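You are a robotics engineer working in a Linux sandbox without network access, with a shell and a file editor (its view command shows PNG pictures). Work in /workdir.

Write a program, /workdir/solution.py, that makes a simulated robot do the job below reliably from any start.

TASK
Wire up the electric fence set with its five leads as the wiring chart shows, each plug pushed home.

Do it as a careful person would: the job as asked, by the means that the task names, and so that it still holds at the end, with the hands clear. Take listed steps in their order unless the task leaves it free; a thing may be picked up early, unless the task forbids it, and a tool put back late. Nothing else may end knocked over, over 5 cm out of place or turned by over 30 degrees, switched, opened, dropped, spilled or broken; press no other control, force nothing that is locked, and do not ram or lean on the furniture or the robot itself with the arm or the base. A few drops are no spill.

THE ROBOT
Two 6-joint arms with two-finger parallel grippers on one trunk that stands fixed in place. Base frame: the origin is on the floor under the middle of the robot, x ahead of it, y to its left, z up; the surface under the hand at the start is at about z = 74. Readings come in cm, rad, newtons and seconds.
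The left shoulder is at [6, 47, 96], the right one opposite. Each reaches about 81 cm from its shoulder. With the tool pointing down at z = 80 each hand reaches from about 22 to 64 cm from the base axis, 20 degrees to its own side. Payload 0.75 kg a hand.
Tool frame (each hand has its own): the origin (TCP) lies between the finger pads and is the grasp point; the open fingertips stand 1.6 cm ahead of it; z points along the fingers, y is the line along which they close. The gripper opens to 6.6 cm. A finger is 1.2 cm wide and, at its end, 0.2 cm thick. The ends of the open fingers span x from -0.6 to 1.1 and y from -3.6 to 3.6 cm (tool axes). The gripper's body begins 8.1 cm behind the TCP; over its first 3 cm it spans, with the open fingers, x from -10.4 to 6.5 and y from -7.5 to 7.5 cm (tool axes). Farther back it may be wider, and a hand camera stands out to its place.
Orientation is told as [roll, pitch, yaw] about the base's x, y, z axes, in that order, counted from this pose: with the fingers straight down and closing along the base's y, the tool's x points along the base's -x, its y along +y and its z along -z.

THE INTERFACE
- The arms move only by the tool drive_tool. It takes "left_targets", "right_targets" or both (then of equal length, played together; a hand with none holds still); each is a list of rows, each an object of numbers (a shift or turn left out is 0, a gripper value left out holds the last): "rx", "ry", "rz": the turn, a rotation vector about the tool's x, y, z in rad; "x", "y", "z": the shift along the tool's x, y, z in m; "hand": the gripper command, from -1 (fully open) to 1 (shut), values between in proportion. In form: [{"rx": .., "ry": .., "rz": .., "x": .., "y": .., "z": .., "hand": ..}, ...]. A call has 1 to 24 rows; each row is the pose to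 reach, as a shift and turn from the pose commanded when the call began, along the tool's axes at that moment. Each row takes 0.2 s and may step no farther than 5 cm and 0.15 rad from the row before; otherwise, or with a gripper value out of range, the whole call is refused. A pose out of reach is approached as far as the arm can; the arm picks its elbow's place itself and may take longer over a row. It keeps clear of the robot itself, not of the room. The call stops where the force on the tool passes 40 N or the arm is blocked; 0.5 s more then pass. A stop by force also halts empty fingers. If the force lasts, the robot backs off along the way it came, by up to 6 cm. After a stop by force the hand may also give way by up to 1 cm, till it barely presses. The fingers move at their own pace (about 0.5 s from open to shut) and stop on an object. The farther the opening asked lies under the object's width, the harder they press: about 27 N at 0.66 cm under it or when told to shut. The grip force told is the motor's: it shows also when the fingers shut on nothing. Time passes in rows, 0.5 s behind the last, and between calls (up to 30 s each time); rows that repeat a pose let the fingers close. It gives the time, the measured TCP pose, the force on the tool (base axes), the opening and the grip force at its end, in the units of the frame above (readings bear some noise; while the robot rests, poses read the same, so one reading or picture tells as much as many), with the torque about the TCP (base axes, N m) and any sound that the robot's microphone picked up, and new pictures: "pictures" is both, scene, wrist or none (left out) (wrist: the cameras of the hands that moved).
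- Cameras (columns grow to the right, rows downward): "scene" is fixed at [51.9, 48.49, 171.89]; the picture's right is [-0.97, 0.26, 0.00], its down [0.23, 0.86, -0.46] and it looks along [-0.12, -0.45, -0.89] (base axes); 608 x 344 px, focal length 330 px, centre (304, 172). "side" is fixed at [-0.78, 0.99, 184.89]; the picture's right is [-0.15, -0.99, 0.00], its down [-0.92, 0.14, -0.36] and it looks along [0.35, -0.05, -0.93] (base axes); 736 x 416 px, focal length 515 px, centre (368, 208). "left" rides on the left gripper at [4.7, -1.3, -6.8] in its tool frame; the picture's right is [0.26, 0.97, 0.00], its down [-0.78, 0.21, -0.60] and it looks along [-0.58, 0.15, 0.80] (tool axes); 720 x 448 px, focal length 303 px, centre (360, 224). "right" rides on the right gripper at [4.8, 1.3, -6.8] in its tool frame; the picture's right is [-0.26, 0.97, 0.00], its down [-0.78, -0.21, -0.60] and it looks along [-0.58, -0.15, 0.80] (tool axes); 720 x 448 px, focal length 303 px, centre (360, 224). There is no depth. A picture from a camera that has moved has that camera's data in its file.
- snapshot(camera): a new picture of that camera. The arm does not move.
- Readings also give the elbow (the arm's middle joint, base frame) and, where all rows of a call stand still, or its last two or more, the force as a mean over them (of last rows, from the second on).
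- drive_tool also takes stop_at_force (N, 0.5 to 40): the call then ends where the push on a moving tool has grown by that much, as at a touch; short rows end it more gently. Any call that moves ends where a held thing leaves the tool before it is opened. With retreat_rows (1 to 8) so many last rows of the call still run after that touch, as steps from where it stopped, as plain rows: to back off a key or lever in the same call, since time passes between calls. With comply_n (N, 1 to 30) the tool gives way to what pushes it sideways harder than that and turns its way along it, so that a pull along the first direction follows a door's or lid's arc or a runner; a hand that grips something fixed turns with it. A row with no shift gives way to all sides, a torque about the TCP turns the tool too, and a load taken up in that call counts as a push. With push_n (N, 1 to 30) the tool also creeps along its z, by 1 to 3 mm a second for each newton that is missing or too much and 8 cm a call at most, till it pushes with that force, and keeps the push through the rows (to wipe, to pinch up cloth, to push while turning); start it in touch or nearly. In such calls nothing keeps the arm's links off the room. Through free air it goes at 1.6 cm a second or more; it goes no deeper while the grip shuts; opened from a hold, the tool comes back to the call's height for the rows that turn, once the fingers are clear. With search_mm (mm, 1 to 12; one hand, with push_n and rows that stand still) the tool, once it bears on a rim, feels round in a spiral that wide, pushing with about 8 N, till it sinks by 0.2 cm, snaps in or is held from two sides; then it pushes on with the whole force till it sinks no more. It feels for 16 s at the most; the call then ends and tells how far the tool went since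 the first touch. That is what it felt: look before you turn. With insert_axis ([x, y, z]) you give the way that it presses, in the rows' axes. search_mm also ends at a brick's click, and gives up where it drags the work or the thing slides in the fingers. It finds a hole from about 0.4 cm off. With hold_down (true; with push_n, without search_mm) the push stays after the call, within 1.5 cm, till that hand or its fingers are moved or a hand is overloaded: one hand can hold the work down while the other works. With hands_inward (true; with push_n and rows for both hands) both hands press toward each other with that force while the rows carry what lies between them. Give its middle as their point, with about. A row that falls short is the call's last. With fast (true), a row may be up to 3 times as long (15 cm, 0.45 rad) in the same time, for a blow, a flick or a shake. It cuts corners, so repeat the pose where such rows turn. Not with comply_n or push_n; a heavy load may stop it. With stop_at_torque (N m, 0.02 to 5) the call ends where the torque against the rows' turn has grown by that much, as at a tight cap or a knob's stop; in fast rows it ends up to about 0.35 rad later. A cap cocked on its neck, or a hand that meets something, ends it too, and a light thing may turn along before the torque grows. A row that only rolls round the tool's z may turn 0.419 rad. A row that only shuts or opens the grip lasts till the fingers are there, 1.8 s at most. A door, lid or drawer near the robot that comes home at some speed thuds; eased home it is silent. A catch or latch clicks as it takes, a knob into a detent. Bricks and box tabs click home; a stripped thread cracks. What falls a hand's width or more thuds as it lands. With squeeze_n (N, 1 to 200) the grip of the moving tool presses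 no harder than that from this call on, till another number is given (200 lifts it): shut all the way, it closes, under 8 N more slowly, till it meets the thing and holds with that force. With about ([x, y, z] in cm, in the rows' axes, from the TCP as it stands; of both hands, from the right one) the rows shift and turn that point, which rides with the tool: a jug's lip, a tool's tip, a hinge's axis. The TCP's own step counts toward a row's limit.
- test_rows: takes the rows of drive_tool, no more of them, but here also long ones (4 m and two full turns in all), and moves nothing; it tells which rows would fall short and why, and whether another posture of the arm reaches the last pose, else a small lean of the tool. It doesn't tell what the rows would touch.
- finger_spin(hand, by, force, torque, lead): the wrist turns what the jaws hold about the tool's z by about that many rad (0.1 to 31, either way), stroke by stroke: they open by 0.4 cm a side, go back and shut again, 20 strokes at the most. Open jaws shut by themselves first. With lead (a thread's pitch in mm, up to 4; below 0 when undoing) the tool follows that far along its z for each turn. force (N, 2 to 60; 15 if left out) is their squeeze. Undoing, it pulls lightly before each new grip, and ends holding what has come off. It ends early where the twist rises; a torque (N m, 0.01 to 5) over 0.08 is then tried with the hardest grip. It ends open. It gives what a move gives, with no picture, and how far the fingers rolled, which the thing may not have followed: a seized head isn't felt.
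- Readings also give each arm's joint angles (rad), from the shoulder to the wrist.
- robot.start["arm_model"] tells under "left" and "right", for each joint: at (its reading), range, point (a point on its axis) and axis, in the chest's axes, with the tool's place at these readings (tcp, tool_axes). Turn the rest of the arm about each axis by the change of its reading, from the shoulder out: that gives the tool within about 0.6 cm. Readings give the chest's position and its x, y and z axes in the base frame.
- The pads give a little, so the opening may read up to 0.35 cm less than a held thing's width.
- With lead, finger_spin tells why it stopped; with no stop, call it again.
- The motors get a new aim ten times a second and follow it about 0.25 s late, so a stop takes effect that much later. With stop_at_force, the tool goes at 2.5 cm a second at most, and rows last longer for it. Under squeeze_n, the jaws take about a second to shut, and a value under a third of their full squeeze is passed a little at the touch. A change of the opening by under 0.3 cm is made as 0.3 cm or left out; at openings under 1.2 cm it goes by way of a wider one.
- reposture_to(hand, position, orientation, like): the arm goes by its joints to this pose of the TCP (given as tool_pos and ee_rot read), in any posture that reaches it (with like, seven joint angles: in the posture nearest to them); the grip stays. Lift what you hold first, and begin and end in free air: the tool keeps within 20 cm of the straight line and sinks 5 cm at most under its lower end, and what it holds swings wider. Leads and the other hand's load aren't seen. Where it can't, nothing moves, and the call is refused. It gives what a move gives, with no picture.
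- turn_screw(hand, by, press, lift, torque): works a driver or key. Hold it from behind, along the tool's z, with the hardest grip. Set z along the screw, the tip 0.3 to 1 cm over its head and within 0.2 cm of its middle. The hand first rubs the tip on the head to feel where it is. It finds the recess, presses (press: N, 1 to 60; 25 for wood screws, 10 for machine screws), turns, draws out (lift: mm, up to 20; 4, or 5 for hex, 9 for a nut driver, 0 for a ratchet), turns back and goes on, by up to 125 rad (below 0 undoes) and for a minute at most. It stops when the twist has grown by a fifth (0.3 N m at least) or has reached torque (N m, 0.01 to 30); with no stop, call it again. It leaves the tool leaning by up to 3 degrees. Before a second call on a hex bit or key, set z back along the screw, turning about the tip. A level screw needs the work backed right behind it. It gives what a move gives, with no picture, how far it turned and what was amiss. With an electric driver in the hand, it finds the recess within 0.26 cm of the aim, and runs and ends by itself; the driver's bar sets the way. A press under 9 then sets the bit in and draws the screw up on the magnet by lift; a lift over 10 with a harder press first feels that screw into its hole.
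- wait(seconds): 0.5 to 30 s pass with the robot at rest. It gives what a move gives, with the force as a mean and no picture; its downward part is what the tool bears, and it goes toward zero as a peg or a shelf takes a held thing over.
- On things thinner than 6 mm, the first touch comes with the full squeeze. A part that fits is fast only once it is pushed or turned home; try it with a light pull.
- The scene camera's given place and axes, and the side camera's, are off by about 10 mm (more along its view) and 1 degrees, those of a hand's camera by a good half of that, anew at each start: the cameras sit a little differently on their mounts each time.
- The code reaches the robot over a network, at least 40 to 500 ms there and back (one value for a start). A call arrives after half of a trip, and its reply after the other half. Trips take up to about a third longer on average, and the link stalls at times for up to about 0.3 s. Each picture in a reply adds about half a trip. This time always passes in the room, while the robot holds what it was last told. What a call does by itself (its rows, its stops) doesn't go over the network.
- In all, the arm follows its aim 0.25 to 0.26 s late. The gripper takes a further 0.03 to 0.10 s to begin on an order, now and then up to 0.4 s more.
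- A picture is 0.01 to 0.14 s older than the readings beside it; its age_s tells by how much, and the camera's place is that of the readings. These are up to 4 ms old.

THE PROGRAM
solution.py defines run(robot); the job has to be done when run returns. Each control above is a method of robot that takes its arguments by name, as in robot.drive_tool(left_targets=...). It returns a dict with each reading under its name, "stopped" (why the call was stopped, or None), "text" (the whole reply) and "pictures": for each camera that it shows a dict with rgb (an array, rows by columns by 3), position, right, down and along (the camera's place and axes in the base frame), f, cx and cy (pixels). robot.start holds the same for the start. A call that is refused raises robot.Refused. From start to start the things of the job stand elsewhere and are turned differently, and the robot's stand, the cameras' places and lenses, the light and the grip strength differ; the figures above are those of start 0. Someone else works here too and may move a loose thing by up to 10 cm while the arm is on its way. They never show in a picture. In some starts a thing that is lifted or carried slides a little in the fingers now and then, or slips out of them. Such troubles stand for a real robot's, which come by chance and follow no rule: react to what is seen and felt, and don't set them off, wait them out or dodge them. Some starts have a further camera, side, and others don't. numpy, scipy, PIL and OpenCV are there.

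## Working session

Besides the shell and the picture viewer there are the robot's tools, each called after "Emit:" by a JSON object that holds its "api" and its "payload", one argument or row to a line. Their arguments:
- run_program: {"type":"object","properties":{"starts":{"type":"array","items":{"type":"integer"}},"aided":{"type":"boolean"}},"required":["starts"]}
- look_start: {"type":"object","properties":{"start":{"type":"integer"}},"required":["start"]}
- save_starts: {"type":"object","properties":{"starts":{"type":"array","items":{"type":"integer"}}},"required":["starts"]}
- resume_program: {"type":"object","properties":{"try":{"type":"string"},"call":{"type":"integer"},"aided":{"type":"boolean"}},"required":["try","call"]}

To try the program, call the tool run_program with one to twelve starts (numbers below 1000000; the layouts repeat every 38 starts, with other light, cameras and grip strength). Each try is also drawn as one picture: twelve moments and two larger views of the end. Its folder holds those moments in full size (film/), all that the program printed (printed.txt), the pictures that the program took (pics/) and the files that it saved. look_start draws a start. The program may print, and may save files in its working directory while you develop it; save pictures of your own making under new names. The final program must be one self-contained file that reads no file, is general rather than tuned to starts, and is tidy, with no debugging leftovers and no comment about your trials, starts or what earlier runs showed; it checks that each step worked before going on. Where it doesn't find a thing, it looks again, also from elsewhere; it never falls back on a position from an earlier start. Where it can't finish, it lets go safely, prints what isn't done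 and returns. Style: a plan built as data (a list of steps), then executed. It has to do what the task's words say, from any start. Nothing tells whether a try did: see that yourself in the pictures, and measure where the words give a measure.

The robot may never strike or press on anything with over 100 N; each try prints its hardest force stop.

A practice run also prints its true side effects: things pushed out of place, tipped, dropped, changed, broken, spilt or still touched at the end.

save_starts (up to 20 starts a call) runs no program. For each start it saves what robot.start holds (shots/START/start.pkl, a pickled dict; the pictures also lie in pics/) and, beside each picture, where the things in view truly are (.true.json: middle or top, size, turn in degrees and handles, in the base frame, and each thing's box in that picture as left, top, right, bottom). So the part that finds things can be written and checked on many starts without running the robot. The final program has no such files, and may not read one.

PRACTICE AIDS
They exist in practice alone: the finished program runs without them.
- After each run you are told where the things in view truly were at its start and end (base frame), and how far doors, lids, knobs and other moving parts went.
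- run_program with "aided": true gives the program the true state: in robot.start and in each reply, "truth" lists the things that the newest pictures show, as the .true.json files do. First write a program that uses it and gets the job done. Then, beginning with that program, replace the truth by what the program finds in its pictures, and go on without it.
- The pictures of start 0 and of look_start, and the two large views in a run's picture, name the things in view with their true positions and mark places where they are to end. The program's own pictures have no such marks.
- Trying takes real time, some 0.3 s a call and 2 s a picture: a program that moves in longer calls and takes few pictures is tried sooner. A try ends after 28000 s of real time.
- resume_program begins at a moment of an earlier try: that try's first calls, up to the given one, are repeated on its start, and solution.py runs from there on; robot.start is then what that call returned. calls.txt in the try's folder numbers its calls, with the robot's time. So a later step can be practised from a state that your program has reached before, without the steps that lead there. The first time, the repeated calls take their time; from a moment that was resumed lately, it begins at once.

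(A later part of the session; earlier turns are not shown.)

```bash
cd /workdir; cat src/p5.py
```

```text
# -------------------------------------------------------------------------------------- the job


@dataclass
class Lead:
    colour: str
    sockets: tuple
    cord: float  # how far the cord reaches between the boots
    sides: tuple  # the arms that may serve it


# The wiring chart.
LEADS = [
    Lead("yellow", ("PAINEL SOL", "REGULADOR SOL"), 26.0, ("left",)),
    Lead("blue", ("BATERIA 12 V", "REGULADOR BAT"), 26.0, ("left",)),
    Lead("black", ("REGULADOR CARGA", "ELETRIFICADOR 12 V"), 19.0, ("right", "left")),
    Lead("red", ("ELETRIFICADOR CERCA", "TESTE CERCA"), 26.0, ("right",)),
    Lead("green", ("ELETRIFICADOR TERRA", "TESTE TERRA"), 26.0, ("right",)),
]
OUTWARD = {"left": 1, "right": -1}
CERTAIN = 0.36  # the merit from which a sighting counts as a plug
DETOUR = 6.0    # the cost of laying a plug down elsewhere before it is taken to its socket
CAMERA, SIGHT = np.array([4.7, 0, -6.8]), np.array([-0.28, 0, 0.96])  # a free line of sight (tool axes)


class Job:
    def __init__(self, robot):
        self.arms = {side: Arm(robot, side) for side in OUTWARD}
        self.room = Room()
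        self.loose = {lead.colour: [] for lead in LEADS}
        self.seated = set()  # the names of the sockets that are done
        self.tether = None

    def socket(self, name):
        return self.room.sockets[list(SOCKET_NAMES).index(name)]

    def open_sockets(self, lead):
        return [name for name in lead.sockets if name not in self.seated]

    def anchor(self, lead):
        """Where the cord leaves the lead's seated plug, if there is one."""
        return next((Plug(self.socket(name), -Z_AXIS).rear for name in lead.sockets
                     if name in self.seated), None)

    # moving

    @staticmethod
    def check(arm, done):
        if not done:
            raise Trouble(f"the {arm.side} arm stopped: {arm.reply['stopped'] or 'out of reach'}")

    def travel(self, arm, goal, held=None, **options):
        if joint_room(goal) < 0:
            raise Trouble(f"the {arm.side} arm does not reach there")
        path = self.room.way(arm, goal, held, None if held is None else self.tether)
        self.check(arm, arm.follow(path, 3.5 if held is None else 2.0, **options))

    def park(self, side):
        arm = self.arms[side]
        goal = arm.posture([34, 50 * OUTWARD[side], 104], FINGERS_DOWN, 1)
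        if abs(goal - arm.joints).max() > 0.15:
            self.travel(arm, goal)

    def take_arm(self, side):
        """One arm works at a time, the other waits at its own end of the table."""
        self.park("left" if side == "right" else "right")
        return self.arms[side]

    def look_at(self, arm, target, distance=38, opening=LOOK_OPENING):
        """A view of a place, taken from as near above it as the arm gets."""
        out = OUTWARD[arm.side]
        for aside, pitch in itertools.product(range(0, 40, 4), (4, -6, 12, -15, 20)):
            axes = facing(-15 * out, pitch)
            place = target + out * aside * Y_AXIS - axes @ (CAMERA + distance * SIGHT)
            goal = arm.posture(place, axes, 1)
            if place[0] > 24 and self.room.posture_cost(arm, goal) < 1:
                self.travel(arm, goal, opening=opening, settle=1, picture=True)
                return arm.view()
        raise Trouble("no place to look from")

    # finding things

    def calibrate(self, arm, y):
        """Finds where the hand's camera sits on its mount."""
        for x in (30, 34, 27):
            wide = self.look_at(arm, np.array([x, y, TABLE]), opening=FULL_OPENING)
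            arm.grip(LOOK_OPENING, 4, picture=True)
            shift, support = find_camera_mount([wide, arm.view()])
            log("mount", arm.side, shift, "%.2f" % support)  #D
            if support > 0.45:
                arm.mount = arm.mount + shift
                return
        raise Trouble(f"the {arm.side} camera does not show the fingertips")

    def survey(self):
        """Finds the board, how each camera is turned, and the loose plugs."""
        sightings, replies = [], []
        for side, y, nearest in (("right", -30, 6), ("left", 16, 3)):
            arm = self.take_arm(side) if side == "left" else self.arms[side]
            self.calibrate(arm, y)
            replies.append((side, arm.reply))
            own = []
            for x, aside in ((40, 0), (49, 0), (58, 0), (53, 10), (45, -10), (56, -8)):
                view = self.look_at(arm, np.array([x, y + aside, TABLE]))
                replies.append((side, arm.reply))
                if len(seen := identify_sockets(view)) >= 4:
                    own.append((side, view, seen))
                if len(own) >= 2:
                    break
            if not own:
                raise Trouble(f"the {side} camera finds no sockets")
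            self.room = Room(fit_board(sightings + own)[0])
            view = self.look_at(arm, self.room.sockets[nearest], 17)
            if len(seen := identify_sockets(view)) >= 4:
                own.append((side, view, seen))
            sightings += own
        board, twists = fit_board(sightings)
        log("board", board, {h: np.degrees(rotation_vector(t)) for h, t in twists.items()}, [(h[0], list(s)) for h, _, s in sightings])  #D
        self.room = Room(board)
        for side, twist in twists.items():
            self.arms[side].twist = twist
        views = [self.arms[side].view_in(reply) for side, reply in replies]
        for lead in LEADS:
            self.loose[lead.colour] = distinct(
                [plug for view in views for plug in self.plugs_in(view, lead, dips=(0,))])[:2]
            log("loose", lead.colour, [(p.middle, round(p.merit, 2)) for p in self.loose[lead.colour]])  #D

    def plugs_in(self, view, lead, **options):
        x, y, anchor = self.room.sockets[:, 0].mean(), self.room.sockets[:, 1], self.anchor(lead)
        plugs = find_plugs(view, lead.colour, (x - 33, y[-1] - 30), (x - 2.5, y[0] + 30), **options)
        return [plug for plug in plugs if plug.merit > CERTAIN
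                and (anchor is None or 5 < norm(plug.middle - anchor) < lead.cord + 7)]

    def find_loose(self, arm, lead):
        """Looks for the lead's loose plugs: where they should be first, then all around."""
        wanted = len(self.open_sockets(lead))
        x, y, _ = np.mean([self.socket(name) for name in lead.sockets], 0)
        known = [plug.middle for plug in self.loose[lead.colour]]
        spots = [np.mean(known, 0)] * bool(known) + known * (len(known) > 1)
        spots += [np.array([x - back, y + aside, TABLE]) for aside in (0, 14, -14) for back in (14, 24, 6)]
        found = []
        for spot in spots:
            view = self.look_at(arm, spot)
            found = distinct(found + self.plugs_in(view, lead, dips=DIPS if wanted == 1 else (0,)))
            if len(found) >= wanted:
                break
        if not found:
            raise Trouble(f"no loose {lead.colour} plug is in sight")
        if wanted == 1:
            closer = self.plugs_in(self.look_at(arm, found[0].middle, 22), lead)
            found = closer or found
        self.loose[lead.colour] = found[:wanted]
        log("found", lead.colour, [(p.middle, p.axis, round(p.merit, 2)) for p in found], "expected", known); log_truth(arm, lead.colour)  #D
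        return found[:wanted]

    def refind(self, arm, lead, plug, within):
        """The plug as the camera shows it from close by."""
        view, middle = arm.view(), plug.middle
        plugs = find_plugs(view, lead.colour, middle[:2] - within, middle[:2] + within, plug.floor)
        starts = [seen for seen in plugs if seen.merit > 0.3][:1] + [plug]
        across = arm.axes[:, 1]
        seen = max((fit_plug(view, start, across, (0.4, 0.3, 0.5, 0.1, 0.12), 1) for start in starts),
                   key=lambda seen: seen.merit)
        log("   refind", seen.middle, seen.axis, "moved", seen.middle - middle, "%.2f" % seen.merit, len(starts))  #D
        if seen.merit < (0.3 if len(starts) > 1 else 0.42):
            raise Trouble(f"the {lead.colour} plug is no longer where it lay")
        return seen

    # choosing

    def choose_grasp(self, arm, plug, socket, anchor=None):
        """The best grasp, and whether it serves for plugging in or only for moving the plug."""
        direct, detour = self.room.grasp(arm, plug, socket), self.room.grasp(arm, plug)
        detour.cost += DETOUR + self.room.insertions(arm, USUAL_HOLD, socket)[1].min()
        return (direct, True) if direct.cost <= detour.cost else (detour, False)

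    def choose_first(self, lead, plugs):
        """The arm, plug, socket and way that leave the other plug lying well for its turn."""
        options = []
        for side, plug, names in itertools.product(lead.sides, plugs, itertools.permutations(lead.sockets)):
            arm, (first, second) = self.arms[side], map(self.socket, names)
            cost = self.choose_grasp(arm, plug, first)[0].cost
            other = next((one for one in plugs if one is not plug), None)
            if other is None:
                options.append((cost, side, plug, names[0], None, None))
                continue
            if (plug.front[1] - other.front[1]) * (first[1] - second[1]) < 0:
                continue
            self.room.taken.append(first)
            away = np.sign(first[1] - other.front[1])
            for back, beyond in ((6, 0), (12, 0), (12, 4), (18, 2), (18, 6)):
                via = first + [-back, away * beyond, 2.5]
                if self.room.upright(arm, USUAL_HOLD, via)[1].min() > 10:
                    continue
                after = towed(other, [plug.middle + 5 * Z_AXIS, via + 5 * Z_AXIS, first + 5 * Z_AXIS], lead.cord - 2)
                later = min(DETOUR, self.room.grasp(self.arms[lead.sides[0]], after, second).cost)
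                options.append((cost + later + 0.02 * (back + beyond), side, plug, names[0], via, after))
            self.room.taken.pop()
        if not options or min(option[0] for option in options) >= BLOCKED:
            raise Trouble(f"no arm gets at a {lead.colour} plug")
        return min(options, key=lambda option: option[0])[1:]

    def choose_spot(self, arm, lead, held, socket):
        """A free place on the table from which the held plug can be taken to the socket."""
        plug, anchor = Plug(arm.place + arm.axes @ held.front, arm.axes @ held.axis), self.anchor(lead)
        cords = [np.linspace(plugs[0].front, plugs[-1].front, 12) for colour, plugs in self.loose.items()
                 if plugs and colour != lead.colour]
        others = np.vstack(cords + [np.zeros((1, 3))])
        centre = plug.front if anchor is None else anchor
        grasp, options = Grasp(np.arctan2(held.axis[0], held.axis[2]), 0), []
        for back, aside, turn in itertools.product(range(10, 25, 3), range(-15, 16, 5), (-110, -90, -70, 70, 90, 110)):
            spot = Plug(np.array([socket[0] - back, centre[1] + aside, TABLE + BODY_RADIUS]),
                        heading(np.radians(turn)))
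            if anchor is not None and norm(spot.rear - anchor) > lead.cord - 3:
                continue
            crowding = max(0, 4 - norm(others - spot.middle).min())
            options.append((0.08 * norm(spot.front - plug.front) + norm(spot.axis - plug.axis) + crowding, spot))
        best = (BLOCKED, None, None)
        for cost, spot in sorted(options, key=lambda option: option[0])[:60]:
            if cost < best[0]:
                goals = arm.posture(*grasp.hover(spot), np.array([1, -1]))
                costs = self.room.posture_cost(arm, goals) + np.nan_to_num(0.3 * abs(goals - arm.joints).sum(1))
                cost += costs.min() + self.room.grasp(arm, spot, socket).cost
                best = min(best, (cost, spot, goals[costs.argmin()]), key=lambda option: option[0])
        if best[1] is None:
            raise Trouble(f"no room to lay the {lead.colour} plug down")
        log("spot", best[1].front, best[1].axis, "cost %.1f" % best[0])  #D
        return best[1:]

    # handling a plug

    def approach(self, arm, lead, plug, socket):
        """Hovers over a plug till it has been seen from where its best grasp begins."""
        for _ in range(4):
            grasp, direct = self.choose_grasp(arm, plug, socket)
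            log("grasp", np.degrees([grasp.angle, grasp.roll]), grasp.bend, "cost %.1f" % grasp.cost, "direct" if direct else "DETOUR")  #D
            if grasp.cost >= BLOCKED:
                raise Trouble(f"the {lead.colour} plug lies out of the gripper's way")
            goal = arm.posture(*grasp.hover(plug), grasp.bend)
            self.travel(arm, goal, opening=PICK_OPENING, settle=1, picture=True)
            before, plug = plug, self.refind(arm, lead, plug, 6)
            if norm(plug.middle - before.middle) < 2 and plug.axis @ before.axis > 0.98:
                break
        return plug, grasp, direct

    def pick(self, arm, lead, plug, grasp):
        """Takes a plug from close by and lifts it a little. Gives the plug in the tool's frame."""
        for _ in range(3):
            place, axes = grasp.pose(plug)
            self.check(arm, arm.move(place - 1.7 * grasp.down(plug), axes, pace=1.5, settle=1, picture=True))
            plug = self.refind(arm, lead, plug, 2)
            (place, axes), down = grasp.pose(plug), grasp.down(plug)
            if norm(np.cross(place - arm.place, down)) < 0.6 and axes[:, 1] @ arm.axes[:, 1] > 0.99:
                break
        self.check(arm, arm.move(place - 0.55 * down, axes, pace=0.6))
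        for _ in range(6):
            miss = place - arm.place
            if miss @ down < 0.06 or arm.force[2] > 10:
                break
            self.check(arm, arm.nudge(np.zeros(3), min(miss @ down, 0.2) * down + 0.5 * (miss - (miss @ down) * down)))
        log("   at grasp, miss along %.2f across %.2f up %.2f" % ((arm.place - place) @ plug.axis, (arm.place - place) @ axes[:, 1], (place - arm.place) @ down), "Fz", arm.force[2])  #D
        arm.relax()
        arm.grip(0, 4)
        if not arm.holds_plug:
            raise Trouble(f"the fingers did not close on the {lead.colour} plug alone")
        self.check(arm, arm.move(arm.place + 3.5 * Z_AXIS, pace=1.0, settle=1, picture=True))
        return self.see_held(arm, grasp.held(plug), (0.3, 0.3, 0.08, 0.15, 0.03))

    @staticmethod
    def see_held(arm, held, spread):
        """The held plug in the tool's frame, as the camera shows it."""
        view, place, axes = arm.view(), arm.place, arm.axes
        guess = Plug(place + axes @ held.front, axes @ held.axis)
        seen = fit_plug(view, guess, np.cross(axes[:, 1], guess.axis), spread, 2)
        held = Plug((seen.front - place) @ axes, seen.axis @ axes, seen.merit)
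        log("   held", held.front, "s %.2f n %.2f angle %.1f skew %.1f" % (held.front @ held.axis, np.cross(held.front, held.axis)[1], np.degrees(np.arctan2(held.axis[0], held.axis[2])), np.degrees(held.axis[1])), "tip", held.tip, "%.2f" % held.merit)  #D
        return held

    def lay_down(self, arm, lead, held, socket):
        """Carries the held plug to a good spot on the table and lets go of it there."""
        spot, goal = self.choose_spot(arm, lead, held, socket)
        self.travel(arm, goal, held)
        axes = turn_onto(arm.axes @ held.axis, spot.axis) @ arm.axes
        place = spot.front - axes @ held.front
        self.check(arm, arm.move(place + 0.6 * Z_AXIS, axes, 0.4, pace=1.0))
        for _ in range(8):
            if arm.place[2] < place[2] - 0.3 or arm.force[2] > 9:
                break
            self.check(arm, arm.nudge(np.zeros(3), -0.2 * Z_AXIS))
        arm.relax()
        arm.grip(PICK_OPENING)
        self.check(arm, arm.move(arm.place + 4 * Z_AXIS, within=1.5, pace=1.5))
        return spot

    def carry(self, arm, held, socket, via):
        """Stands the held plug upright and brings it in front of the socket."""
        goals, costs = self.room.insertions(arm, held, socket)
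        costs = costs + 0.25 * np.nan_to_num(abs(goals - arm.joints)[:, 3:].sum(1))
        best = costs.argmin()
        if costs[best] >= BLOCKED:
            raise Trouble("the plug cannot be held upright over its socket")
        if via is not None:
            stops, costs = self.room.upright(arm, held, via)
            costs = costs + np.nan_to_num(abs(stops - goals[best])[:, 3:].sum(1))
            if costs.min() < BLOCKED:
                self.travel(arm, stops[costs.argmin()], held)
        self.travel(arm, goals[best], held)

    def bring_tip(self, arm, held, place, upright=False, **options):
        axes = turn_onto(arm.axes @ held.axis, -Z_AXIS) @ arm.axes if upright else arm.axes
        self.check(arm, arm.move(place - axes @ held.tip, axes, pace=1.0, **options))

    def see_ring(self, arm, centre, spread):
        """The socket near centre. The arm's twist is set so that the socket's top is level."""
        found, normal, support = find_ring(arm.view(), centre, Z_AXIS, spread)
        log("   ring", found, "moved", found - centre, "tilt", np.degrees(normal[:2]), "%.2f" % support)  #D
        if support < 0.2 or norm(found - centre) > 2.2:
            raise Trouble("the socket does not show")
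        level = turn_onto(normal, Z_AXIS)
        arm.twist = level @ arm.twist
        return arm.place + level @ (found - arm.place)

    def enter(self, arm, held, socket):
        """Lines the pin up with the hole and lowers it in. Gives the held plug and the hole."""
        back = unit(arm.axes[:, 2] * [1, 1, 0])
        aside = np.cross(Z_AXIS, back) * -OUTWARD[arm.side]
        self.bring_tip(arm, held, socket - 5 * back + 1.8 * aside + 2 * Z_AXIS, settle=1, picture=True)
        held = self.see_held(arm, held, (0.3, 0.3, 0.05, 0.15, 0.02))
        hole = self.see_ring(arm, socket, (0.7, 0.7, 0.5))
        for attempt in range(4):
            self.bring_tip(arm, held, hole - 1.6 * back + 1.3 * aside + 0.9 * Z_AXIS, True, settle=1, picture=True)
            held = self.see_held(arm, held, (0.08, 0.08, 0.04, 0.06, 0.02) if attempt == 0 else (0.2, 0.2, 0.04, 0.15, 0.02))
            hole = self.see_ring(arm, hole, (0.2, 0.2, 0.2))
            aim = hole - (0.05, 0.16, -0.06, 0.05)[attempt] * back

            def miss():
                return aim - arm.place - arm.axes @ held.tip

            self.bring_tip(arm, held, aim + 0.6 * Z_AXIS, True)
            self.check(arm, arm.nudge(held.tip, miss() + 0.45 * Z_AXIS, settle=1, picture=True))
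            self.see_held(arm, held, (0.05, 0.05, 0.03, 0.03, 0.02))  #D
            seen, _, support = find_ring(arm.view(), hole, Z_AXIS, (0.08, 0.08, 0.08))
            log("   last look", seen - hole, "%.2f" % support)  #D
            if support > 0.2:
                aim, hole = aim + seen - hole, seen
            for _ in range(6):
                if norm(miss()[:2]) < 0.05:
                    break
                self.check(arm, arm.nudge(held.tip, 0.8 * miss() * [1, 1, 0] - 0.03 * Z_AXIS))
                log("   miss", miss() * 10)  #D
            held_back = 0.0
            while miss()[2] < 0.6 and held_back < 0.45:
                depth = miss()[2]
                self.check(arm, arm.nudge(held.tip, (0.8 if depth < 0.1 else 0) * miss() * [1, 1, 0] - 0.15 * Z_AXIS))
                held_back = max(0, held_back + 0.12 - (miss()[2] - depth))
                log("   miss", miss() * 10, "held back %.2f" % held_back)  #D
            log("   entry", attempt, "depth %.2f" % miss()[2])  #D
            arm.view()  #D
            if miss()[2] > 0.35:
                return held, hole
            self.check(arm, arm.move(arm.place + 1.2 * Z_AXIS, within=0.6, pace=0.6))
        raise Trouble("the pin does not find the hole")

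    def press(self, arm, held, hole):
        """Pushes the entered plug down till it snaps home."""
        home = False
        for force in (18, 24, 28):
            home = arm.push_down(force, 15)
            log("   push", force, "front over hole", (arm.place + arm.axes @ held.front - hole) * 10, home)  #D
            if home:
                break
        arm.push_down(1, 8)
        arm.view()  #D
        return home

    def release(self, arm):
        arm.grip(2.6)
        self.check(arm, arm.move(arm.place - 1.5 * arm.axes[:, 2] + 0.6 * Z_AXIS, within=0.7, pace=0.7))
        self.check(arm, arm.move(arm.place - 5 * arm.axes[:, 2], pace=1.5, picture=True))

    def plug_in(self, lead):
        """One try at getting one more plug of the lead home."""
        arm, anchor = self.take_arm(lead.sides[0]), self.anchor(lead)
        self.tether = None if anchor is None else (anchor, lead.cord)
        plugs = self.find_loose(arm, lead)
        if anchor is None:
            side, plug, name, via, after = self.choose_first(lead, plugs)
        else:
            plug, name, via, after = plugs[0], self.open_sockets(lead)[0], None, None
            side = min(lead.sides, key=lambda side: self.choose_grasp(self.arms[side], plug, self.socket(name))[0].cost)
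        arm, socket = self.take_arm(side), self.socket(name)
        log("plug in", lead.colour, name, side, plug.middle, "via", via, "after", after and (after.middle, after.axis))  #D
        for _ in range(3):
            plug, grasp, direct = self.approach(arm, lead, plug, socket)
            held = self.pick(arm, lead, plug, grasp)
            if direct:
                break
            plug = self.lay_down(arm, lead, held, socket)
        else:
            raise Trouble(f"the {lead.colour} plug does not come to lie well")
        self.carry(arm, held, socket, via)
        twist = arm.twist
        try:
            home = self.press(arm, *self.enter(arm, held, socket))
            self.release(arm)
        finally:
            arm.twist = twist
        log_truth(arm, lead.colour)  #D
        self.seated.add(name)
        self.room.taken.append(socket)
        self.loose[lead.colour] = [after] if after else []
        print(f"{lead.colour} plug in {name}: {'home' if home else 'NOT home'}")


def run(robot):
    job = Job(robot)
    job.survey()
    order = sorted(LEADS, key=lambda lead: (lead.colour == "black", -np.mean([p.front[0] for p in job.loose[lead.colour]] or [0])))
    for lead in order:
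        for attempt in range(4):
            if job.open_sockets(lead):
                try:
                    job.plug_in(lead)
                except Trouble as trouble:
                    print("TROUBLE", trouble)
                    for arm in job.arms.values():
                        if arm.holds_plug:
                            arm.move(np.r_[arm.place[0] - 6, arm.place[1], arm.place[2] + 1])
                        if arm.place[2] < 95:
                            arm.grip(PICK_OPENING)
                            arm.move(arm.place + 4 * Z_AXIS)
    for side in OUTWARD:
        job.park(side)
```

```bash
cd /workdir; cat dev/devlog.py dev/build.py dev/dv.py dev/sum.sh; cat src/x_sing.py; ls runs | tail -12; ls dev
```

```text
import pickle, time, os, builtins, numpy as np, cv2
np.set_printoptions(precision=2,suppress=True,linewidth=200)
_F=[]; N=[0]; T0=time.time()
def log(*a):
    if not _F: _F.append(open('log.txt','w'))
    builtins.print(*a,file=_F[0],flush=True)
def log_call(arm,n,options):
    import sys
    r=arm.reply; h=arm.side; N[0]+=1
    fw=sys._getframe(1).f_globals['forward']; p=fw(h,arm.aim)[0]
    extra=[l for l in r['text'].split('\n') if l and not l.startswith(('t:','left_','right_','chest','left joints','right joints','pictures'))]
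    log(f"  [{N[0]}] t={r['t']:.0f} {h[0]} n={n} p={arm.place} e={arm.place-p} F={np.round(r[h+'_wrist_force']).astype(int)} w={arm.opening} q={arm.joints}",'PIC' if r.get('pictures') else '',r['stopped'] or '',' | '.join(extra)[:300] if (r['stopped'] or options or 'reach' in r['text'] or 'heard' in r['text']) else '')
    if r.get('pictures'):
        d={k:v for k,v in r.items() if k!='pictures'}; d['pictures']={c:dict(p,rgb=cv2.imencode('.png',p['rgb'])[1]) for c,p in r['pictures'].items()}
        d.update(side=h,twist=arm.twist,mount=arm.mount,n=N[0]); os.makedirs('d',exist_ok=True); pickle.dump(d,open(f'd/{N[0]:04d}.pkl','wb'))
def load(f):
    d=pickle.load(open(f,'rb'))
    for p in d['pictures'].values():
        if p['rgb'].ndim<3: p['rgb']=cv2.imdecode(p['rgb'],1)
    return d

def log_truth(arm,colour):
    T=[(t['name'][:3],t['centre'],t.get('yaw'),t.get('tilt')) for t in arm.reply.get('truth',[]) if 'plug' in t['name'] and colour in t['name']]
    if T and colour: log('   truth',T)
import sys,re
src=''.join(open(f'/workdir/src/{p}.py').read() for p in sys.argv[2:])
if sys.argv[1]=='final':
    src=''.join(l for l in src.splitlines(True) if not l.rstrip().endswith('#D'))
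else:
    src=src.replace('import cv2\n','import cv2\nimport sys; sys.path.insert(0,"/workdir/dev"); from devlog import *; print=log; cv2.setNumThreads(1)\n',1)
    src=src.replace('import itertools\n','import os; os.environ["OPENBLAS_NUM_THREADS"]="1"; import itertools\n',1)
    src+='''
_run=run
def run(robot):
    try: _run(robot)
    except Exception:
        import traceback; log(traceback.format_exc()); builtins.print('CRASH')
'''
open('/workdir/solution.py','w').write(src.rstrip()+'\n')
import sys; sys.path.insert(0,'/workdir/dev'); sys.path.insert(0,'/workdir')
import numpy as np, cv2, glob, pickle, types, time
from devlog import load; from tile import tile
def module(*parts):
    m=types.ModuleType('S'); sys.modules['S']=m; src=''.join(open(f'/workdir/src/{p}.py').read() for p in parts)
    m.log_call=lambda *a:None; m.log=lambda *a:None; exec(compile(src,'S','exec'),m.__dict__); return m
def getarm(S,d,h=None,twist=None,mount=None):
    if isinstance(d,str): d=load(d)
    h=h or d['side']; a=S.Arm(types.SimpleNamespace(start=d),h)
    a.twist=d.get('twist',np.eye(3)) if twist is None else twist; a.mount=d.get('mount',np.zeros(3)) if mount is None else mount; return a
def getview(S,d,**k): return getarm(S,d,**k).view()
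def draw(v,pts,box=None,k=3,pad=20):
    U=np.vstack([v.project(np.reshape(p,(-1,3))) for p in pts])
    if box is None: box=[max(0,int(U[:,0].min())-pad),max(0,int(U[:,1].min())-pad),max(30,int(U[:,0].max())+pad),max(30,int(U[:,1].max())+pad)]
    im=cv2.resize(v.image.astype(np.uint8)[box[1]:box[3],box[0]:box[2]],None,fx=k,fy=k,interpolation=cv2.INTER_CUBIC)
    for u in U: cv2.circle(im,tuple(np.round(((u-box[:2]+0.5)*k-0.5)*4).astype(int).tolist()),5,(255,0,255),-1,cv2.LINE_AA,2)
    return im
#!/bin/bash
# short summary of a run's log
for d in "$@"; do echo "== $d"; awk '/^  \[[0-9]+\]/{n=$1} /TROUBLE|^plug in|plug in [A-Z]|entry|^board|^spot|DETOUR|CRASH|Error/{print n, $0}' $d/log.txt | sed 's/via .*//; s/\[(.r., .*//' | cut -c1-140; done


def run(robot):
    arm = Arm(robot, "right")
    q = np.array([0.5, -0.05, 2.2, 0.6, 0.4, -0.3])
    arm.follow(swing("right", arm.joints, q))
    origin, frame, _ = forward("right", arm.aim)
    def test(path, off=np.zeros(3)):
        places, axes, _ = forward("right", np.array(path))
        axes = axes @ rotation(off)
        moves = np.hstack([(places - origin) @ frame / 100, rotation_vector(frame.T @ axes)])
        rows = [dict(zip(("x", "y", "z", "rx", "ry", "rz"), move)) for move in moves.tolist()]
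        return robot.test_rows(right_targets=rows)
    first = True
    for rate4 in (0, 1, 2):
        for off in (0, 0.02, 0.05):
            out = ""
            for phase in np.arange(0, 1, 0.125):
                s = (np.arange(1, 10) - phase) * 0.1
                path = arm.aim + s[:, None] * [0.1, 0, 0.1, rate4, -1, -rate4]
                r = test(path, np.array([off, 0, 0]))
                if first: log(list(r), r["text"]); first = False
                bad = "short" in r["text"] and "can't" in r["text"]
                out += " %.3f%s" % (path[abs(path[:, 4]).argmin(), 4], "X" if bad else " ")
                if bad: last = r["text"]
            log(rate4, off, out)
    log(last)
019_start7
020_start11
020_start13
020_start22
020_start26
020_start35
020_start6
021_start0
021_start2
022_start0
022_start2
023_start0
__pycache__
a1.py
a2.py
a3.py
a4.py
a5.py
a6.py
a7.py
a8.py
a9.py
b1.py
b2.py
b3.py
b4.py
b5.py
b6.py
b7.py
base.py
bot.py
build.py
c1.py
c2.py
c3.py
c4.py
c5.py
c6.py
c7.py
c8.py
c9.py
crop.py
devlog.py
dv.py
e1.py
f1.py
f2.py
f3.py
f4.py
fine.py
kin.py
lg.sh
m_scene_0.png
m_scene_1.png
m_scene_2.png
m_scene_3.png
m_scene_4.png
m_side_0.png
m_side_1.png
m_side_2.png
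m_side_3.png
m_side_4.png
mont.py
plan_test.py
sum.sh
t.png
tile.py
truth.py
vis0.py
```

```bash
cd /workdir; ls runs/022_start0 runs/022_start0/film; bash dev/sum.sh runs/022_start0 | head -150
```

```text
runs/022_start0:
calls.txt
d
film
film.png
log.txt
pics
printed.txt
solution.py

runs/022_start0/film:
00_0s.png
01_49s.png
02_86s.png
03_139s.png
04_190s.png
05_298s.png
06_412s.png
07_596s.png
08_698s.png
09_862s.png
10_1011s.png
11_1203s.png
== runs/022_start0
[12] board [50.16 27.38 -0.  ] {'left': array([ 0.99,  0.75, -1.62]), 'right': array([ 0.81,  0.22, -2.9 ])} 
[13] plug in blue BATERIA 12 V left [45.74 37.83 74.42] 
[13] grasp [90.  0.] 1 cost 6.0 DETOUR
[21] spot [40.14 43.69 74.7 ] [0. 1. 0.] cost 2.0
[54]    entry 0 depth 0.21
[71]    entry 1 depth 0.80
[79] blue plug in BATERIA 12 V: home
[81] plug in blue REGULADOR BAT left [39.85 -4.49 74.33] 
[81] grasp [75.  6.] 1 cost 10.7 DETOUR
[93] spot [34.1   1.88 74.7 ] [-0.34 -0.94  0.  ] cost 3.3
[106] grasp [90.  0.] 1 cost 6.0 DETOUR
[132]    entry 0 depth 0.12
[150]    entry 1 depth 0.77
[160] blue plug in REGULADOR BAT: home
[162] plug in green TESTE TERRA right [ 42.68 -53.59  74.7 ] 
[187]    entry 0 depth 0.67
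[197] green plug in TESTE TERRA: home
[199] plug in green ELETRIFICADOR TERRA right [ 39.78 -23.95  74.21] 
[199] grasp [90.  0.] 1 cost 6.0 DETOUR
[207] spot [ 34.04 -27.62  74.7 ] [-0.34  0.94  0.  ] cost 2.0
[218] grasp [90.  0.] 1 cost 6.0 DETOUR
[227] spot [ 34.04 -27.62  74.7 ] [-0.34  0.94  0.  ] cost 2.3
[239] grasp [90.  0.] 1 cost 6.0 DETOUR
[248] spot [ 34.04 -27.62  74.7 ] [-0.34  0.94  0.  ] cost 2.3
[259] TROUBLE the green plug does not come to lie well
[263] plug in green ELETRIFICADOR TERRA right [ 34.68 -27.86  74.17] 
[263] grasp [90.  0.] 1 cost 6.0 DETOUR
[271] spot [ 34.04 -27.62  74.7 ] [-0.34  0.94  0.  ] cost 2.3
[282] grasp [90.  0.] 1 cost 6.0 DETOUR
[291] spot [ 34.04 -27.62  74.7 ] [-0.34  0.94  0.  ] cost 2.3
[302] grasp [90.  0.] 1 cost 6.0 DETOUR
[311] spot [ 34.04 -27.62  74.7 ] [-0.34  0.94  0.  ] cost 2.2
[322] TROUBLE the green plug does not come to lie well
[326] plug in green ELETRIFICADOR TERRA right [ 34.81 -27.84  74.21] 
[326] grasp [90.  0.] 1 cost 6.0 DETOUR
[334] spot [ 34.04 -27.62  74.7 ] [-0.34  0.94  0.  ] cost 2.2
[346] grasp [90.  0.] 1 cost 6.0 DETOUR
[354] spot [ 34.04 -27.62  74.7 ] [-0.34  0.94  0.  ] cost 2.2
[364] grasp [90.  0.] 1 cost 6.0 DETOUR
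[372] spot [ 34.04 -27.62  74.7 ] [-0.34  0.94  0.  ] cost 2.3
[381] TROUBLE the green plug does not come to lie well
[385] plug in yellow REGULADOR SOL left [38.25  2.04 74.51] 
[409]    entry 0 depth 0.20
[425]    entry 1 depth 0.28
[441]    entry 2 depth 0.68
[451] yellow plug in REGULADOR SOL: home
[453] plug in yellow PAINEL SOL left [38.46 27.98 74.38] 
[453] grasp [90.  0.] 1 cost 6.0 DETOUR
[461] spot [34.16 21.08 74.7 ] [-0.34  0.94  0.  ] cost 2.5
[473] grasp [90.  0.] 1 cost 6.0 DETOUR
[482] spot [34.16 21.08 74.7 ] [-0.34  0.94  0.  ] cost 2.5
[494] grasp [90.  0.] 1 cost 6.0 DETOUR
[505] spot [34.16 21.08 74.7 ] [-0.34  0.94  0.  ] cost 2.7
[515] TROUBLE the yellow plug does not come to lie well
[519] plug in yellow PAINEL SOL left [33.96 20.48 74.43] 
[519] grasp [90.  0.] 1 cost 6.0 DETOUR
[525] spot [34.16 21.08 74.7 ] [-0.34  0.94  0.  ] cost 3.0
[537] grasp [90.  0.] 1 cost 6.0 DETOUR
[545] spot [34.16 21.08 74.7 ] [-0.34  0.94  0.  ] cost 2.8
[556] grasp [90.  0.] 1 cost 6.0 DETOUR
[565] spot [34.16 21.08 74.7 ] [-0.34  0.94  0.  ] cost 2.5
[575] TROUBLE the yellow plug does not come to lie well
[579] plug in yellow PAINEL SOL left [34.21 20.83 74.28] 
[579] grasp [90.  0.] 1 cost 6.0 DETOUR
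[587] spot [34.16 21.08 74.7 ] [-0.34  0.94  0.  ] cost 2.5
[598] grasp [90.  0.] 1 cost 6.0 DETOUR
[609] spot [34.16 21.08 74.7 ] [-0.34  0.94  0.  ] cost 2.6
[619] grasp [90.  0.] 1 cost 6.0 DETOUR
[627] spot [34.16 21.08 74.7 ] [-0.34  0.94  0.  ] cost 2.7
[638] TROUBLE the yellow plug does not come to lie well
[642] plug in red TESTE CERCA right [ 28.69 -37.38  74.5 ] 
[652] TROUBLE the right arm stopped: out of reach
[656] plug in red TESTE CERCA right [ 29.25 -42.93  74.58] 
[665] TROUBLE the right arm stopped: out of reach
[669] plug in red ELETRIFICADOR CERCA right [ 28.8  -14.64  74.39] 
[698]    entry 0 depth 0.64
[706] red plug in ELETRIFICADOR CERCA: home
[708] plug in red TESTE CERCA right [ 38.96 -34.28  74.24] 
[708] grasp [90.  0.] 1 cost 6.0 DETOUR
[711] TROUBLE the red plug is no longer where it lay
[714] plug in black REGULADOR CARGA right [29.56  5.69 74.5 ] 
[743]    entry 0 depth 0.24
[756]    entry 1 depth -0.09
[771]    entry 2 depth 0.68
[781] black plug in REGULADOR CARGA: home
[783] plug in black ELETRIFICADOR 12 V right [ 41.29 -18.21  75.14] 
[805]    entry 0 depth 0.67
[815] black plug in ELETRIFICADOR 12 V: home
```

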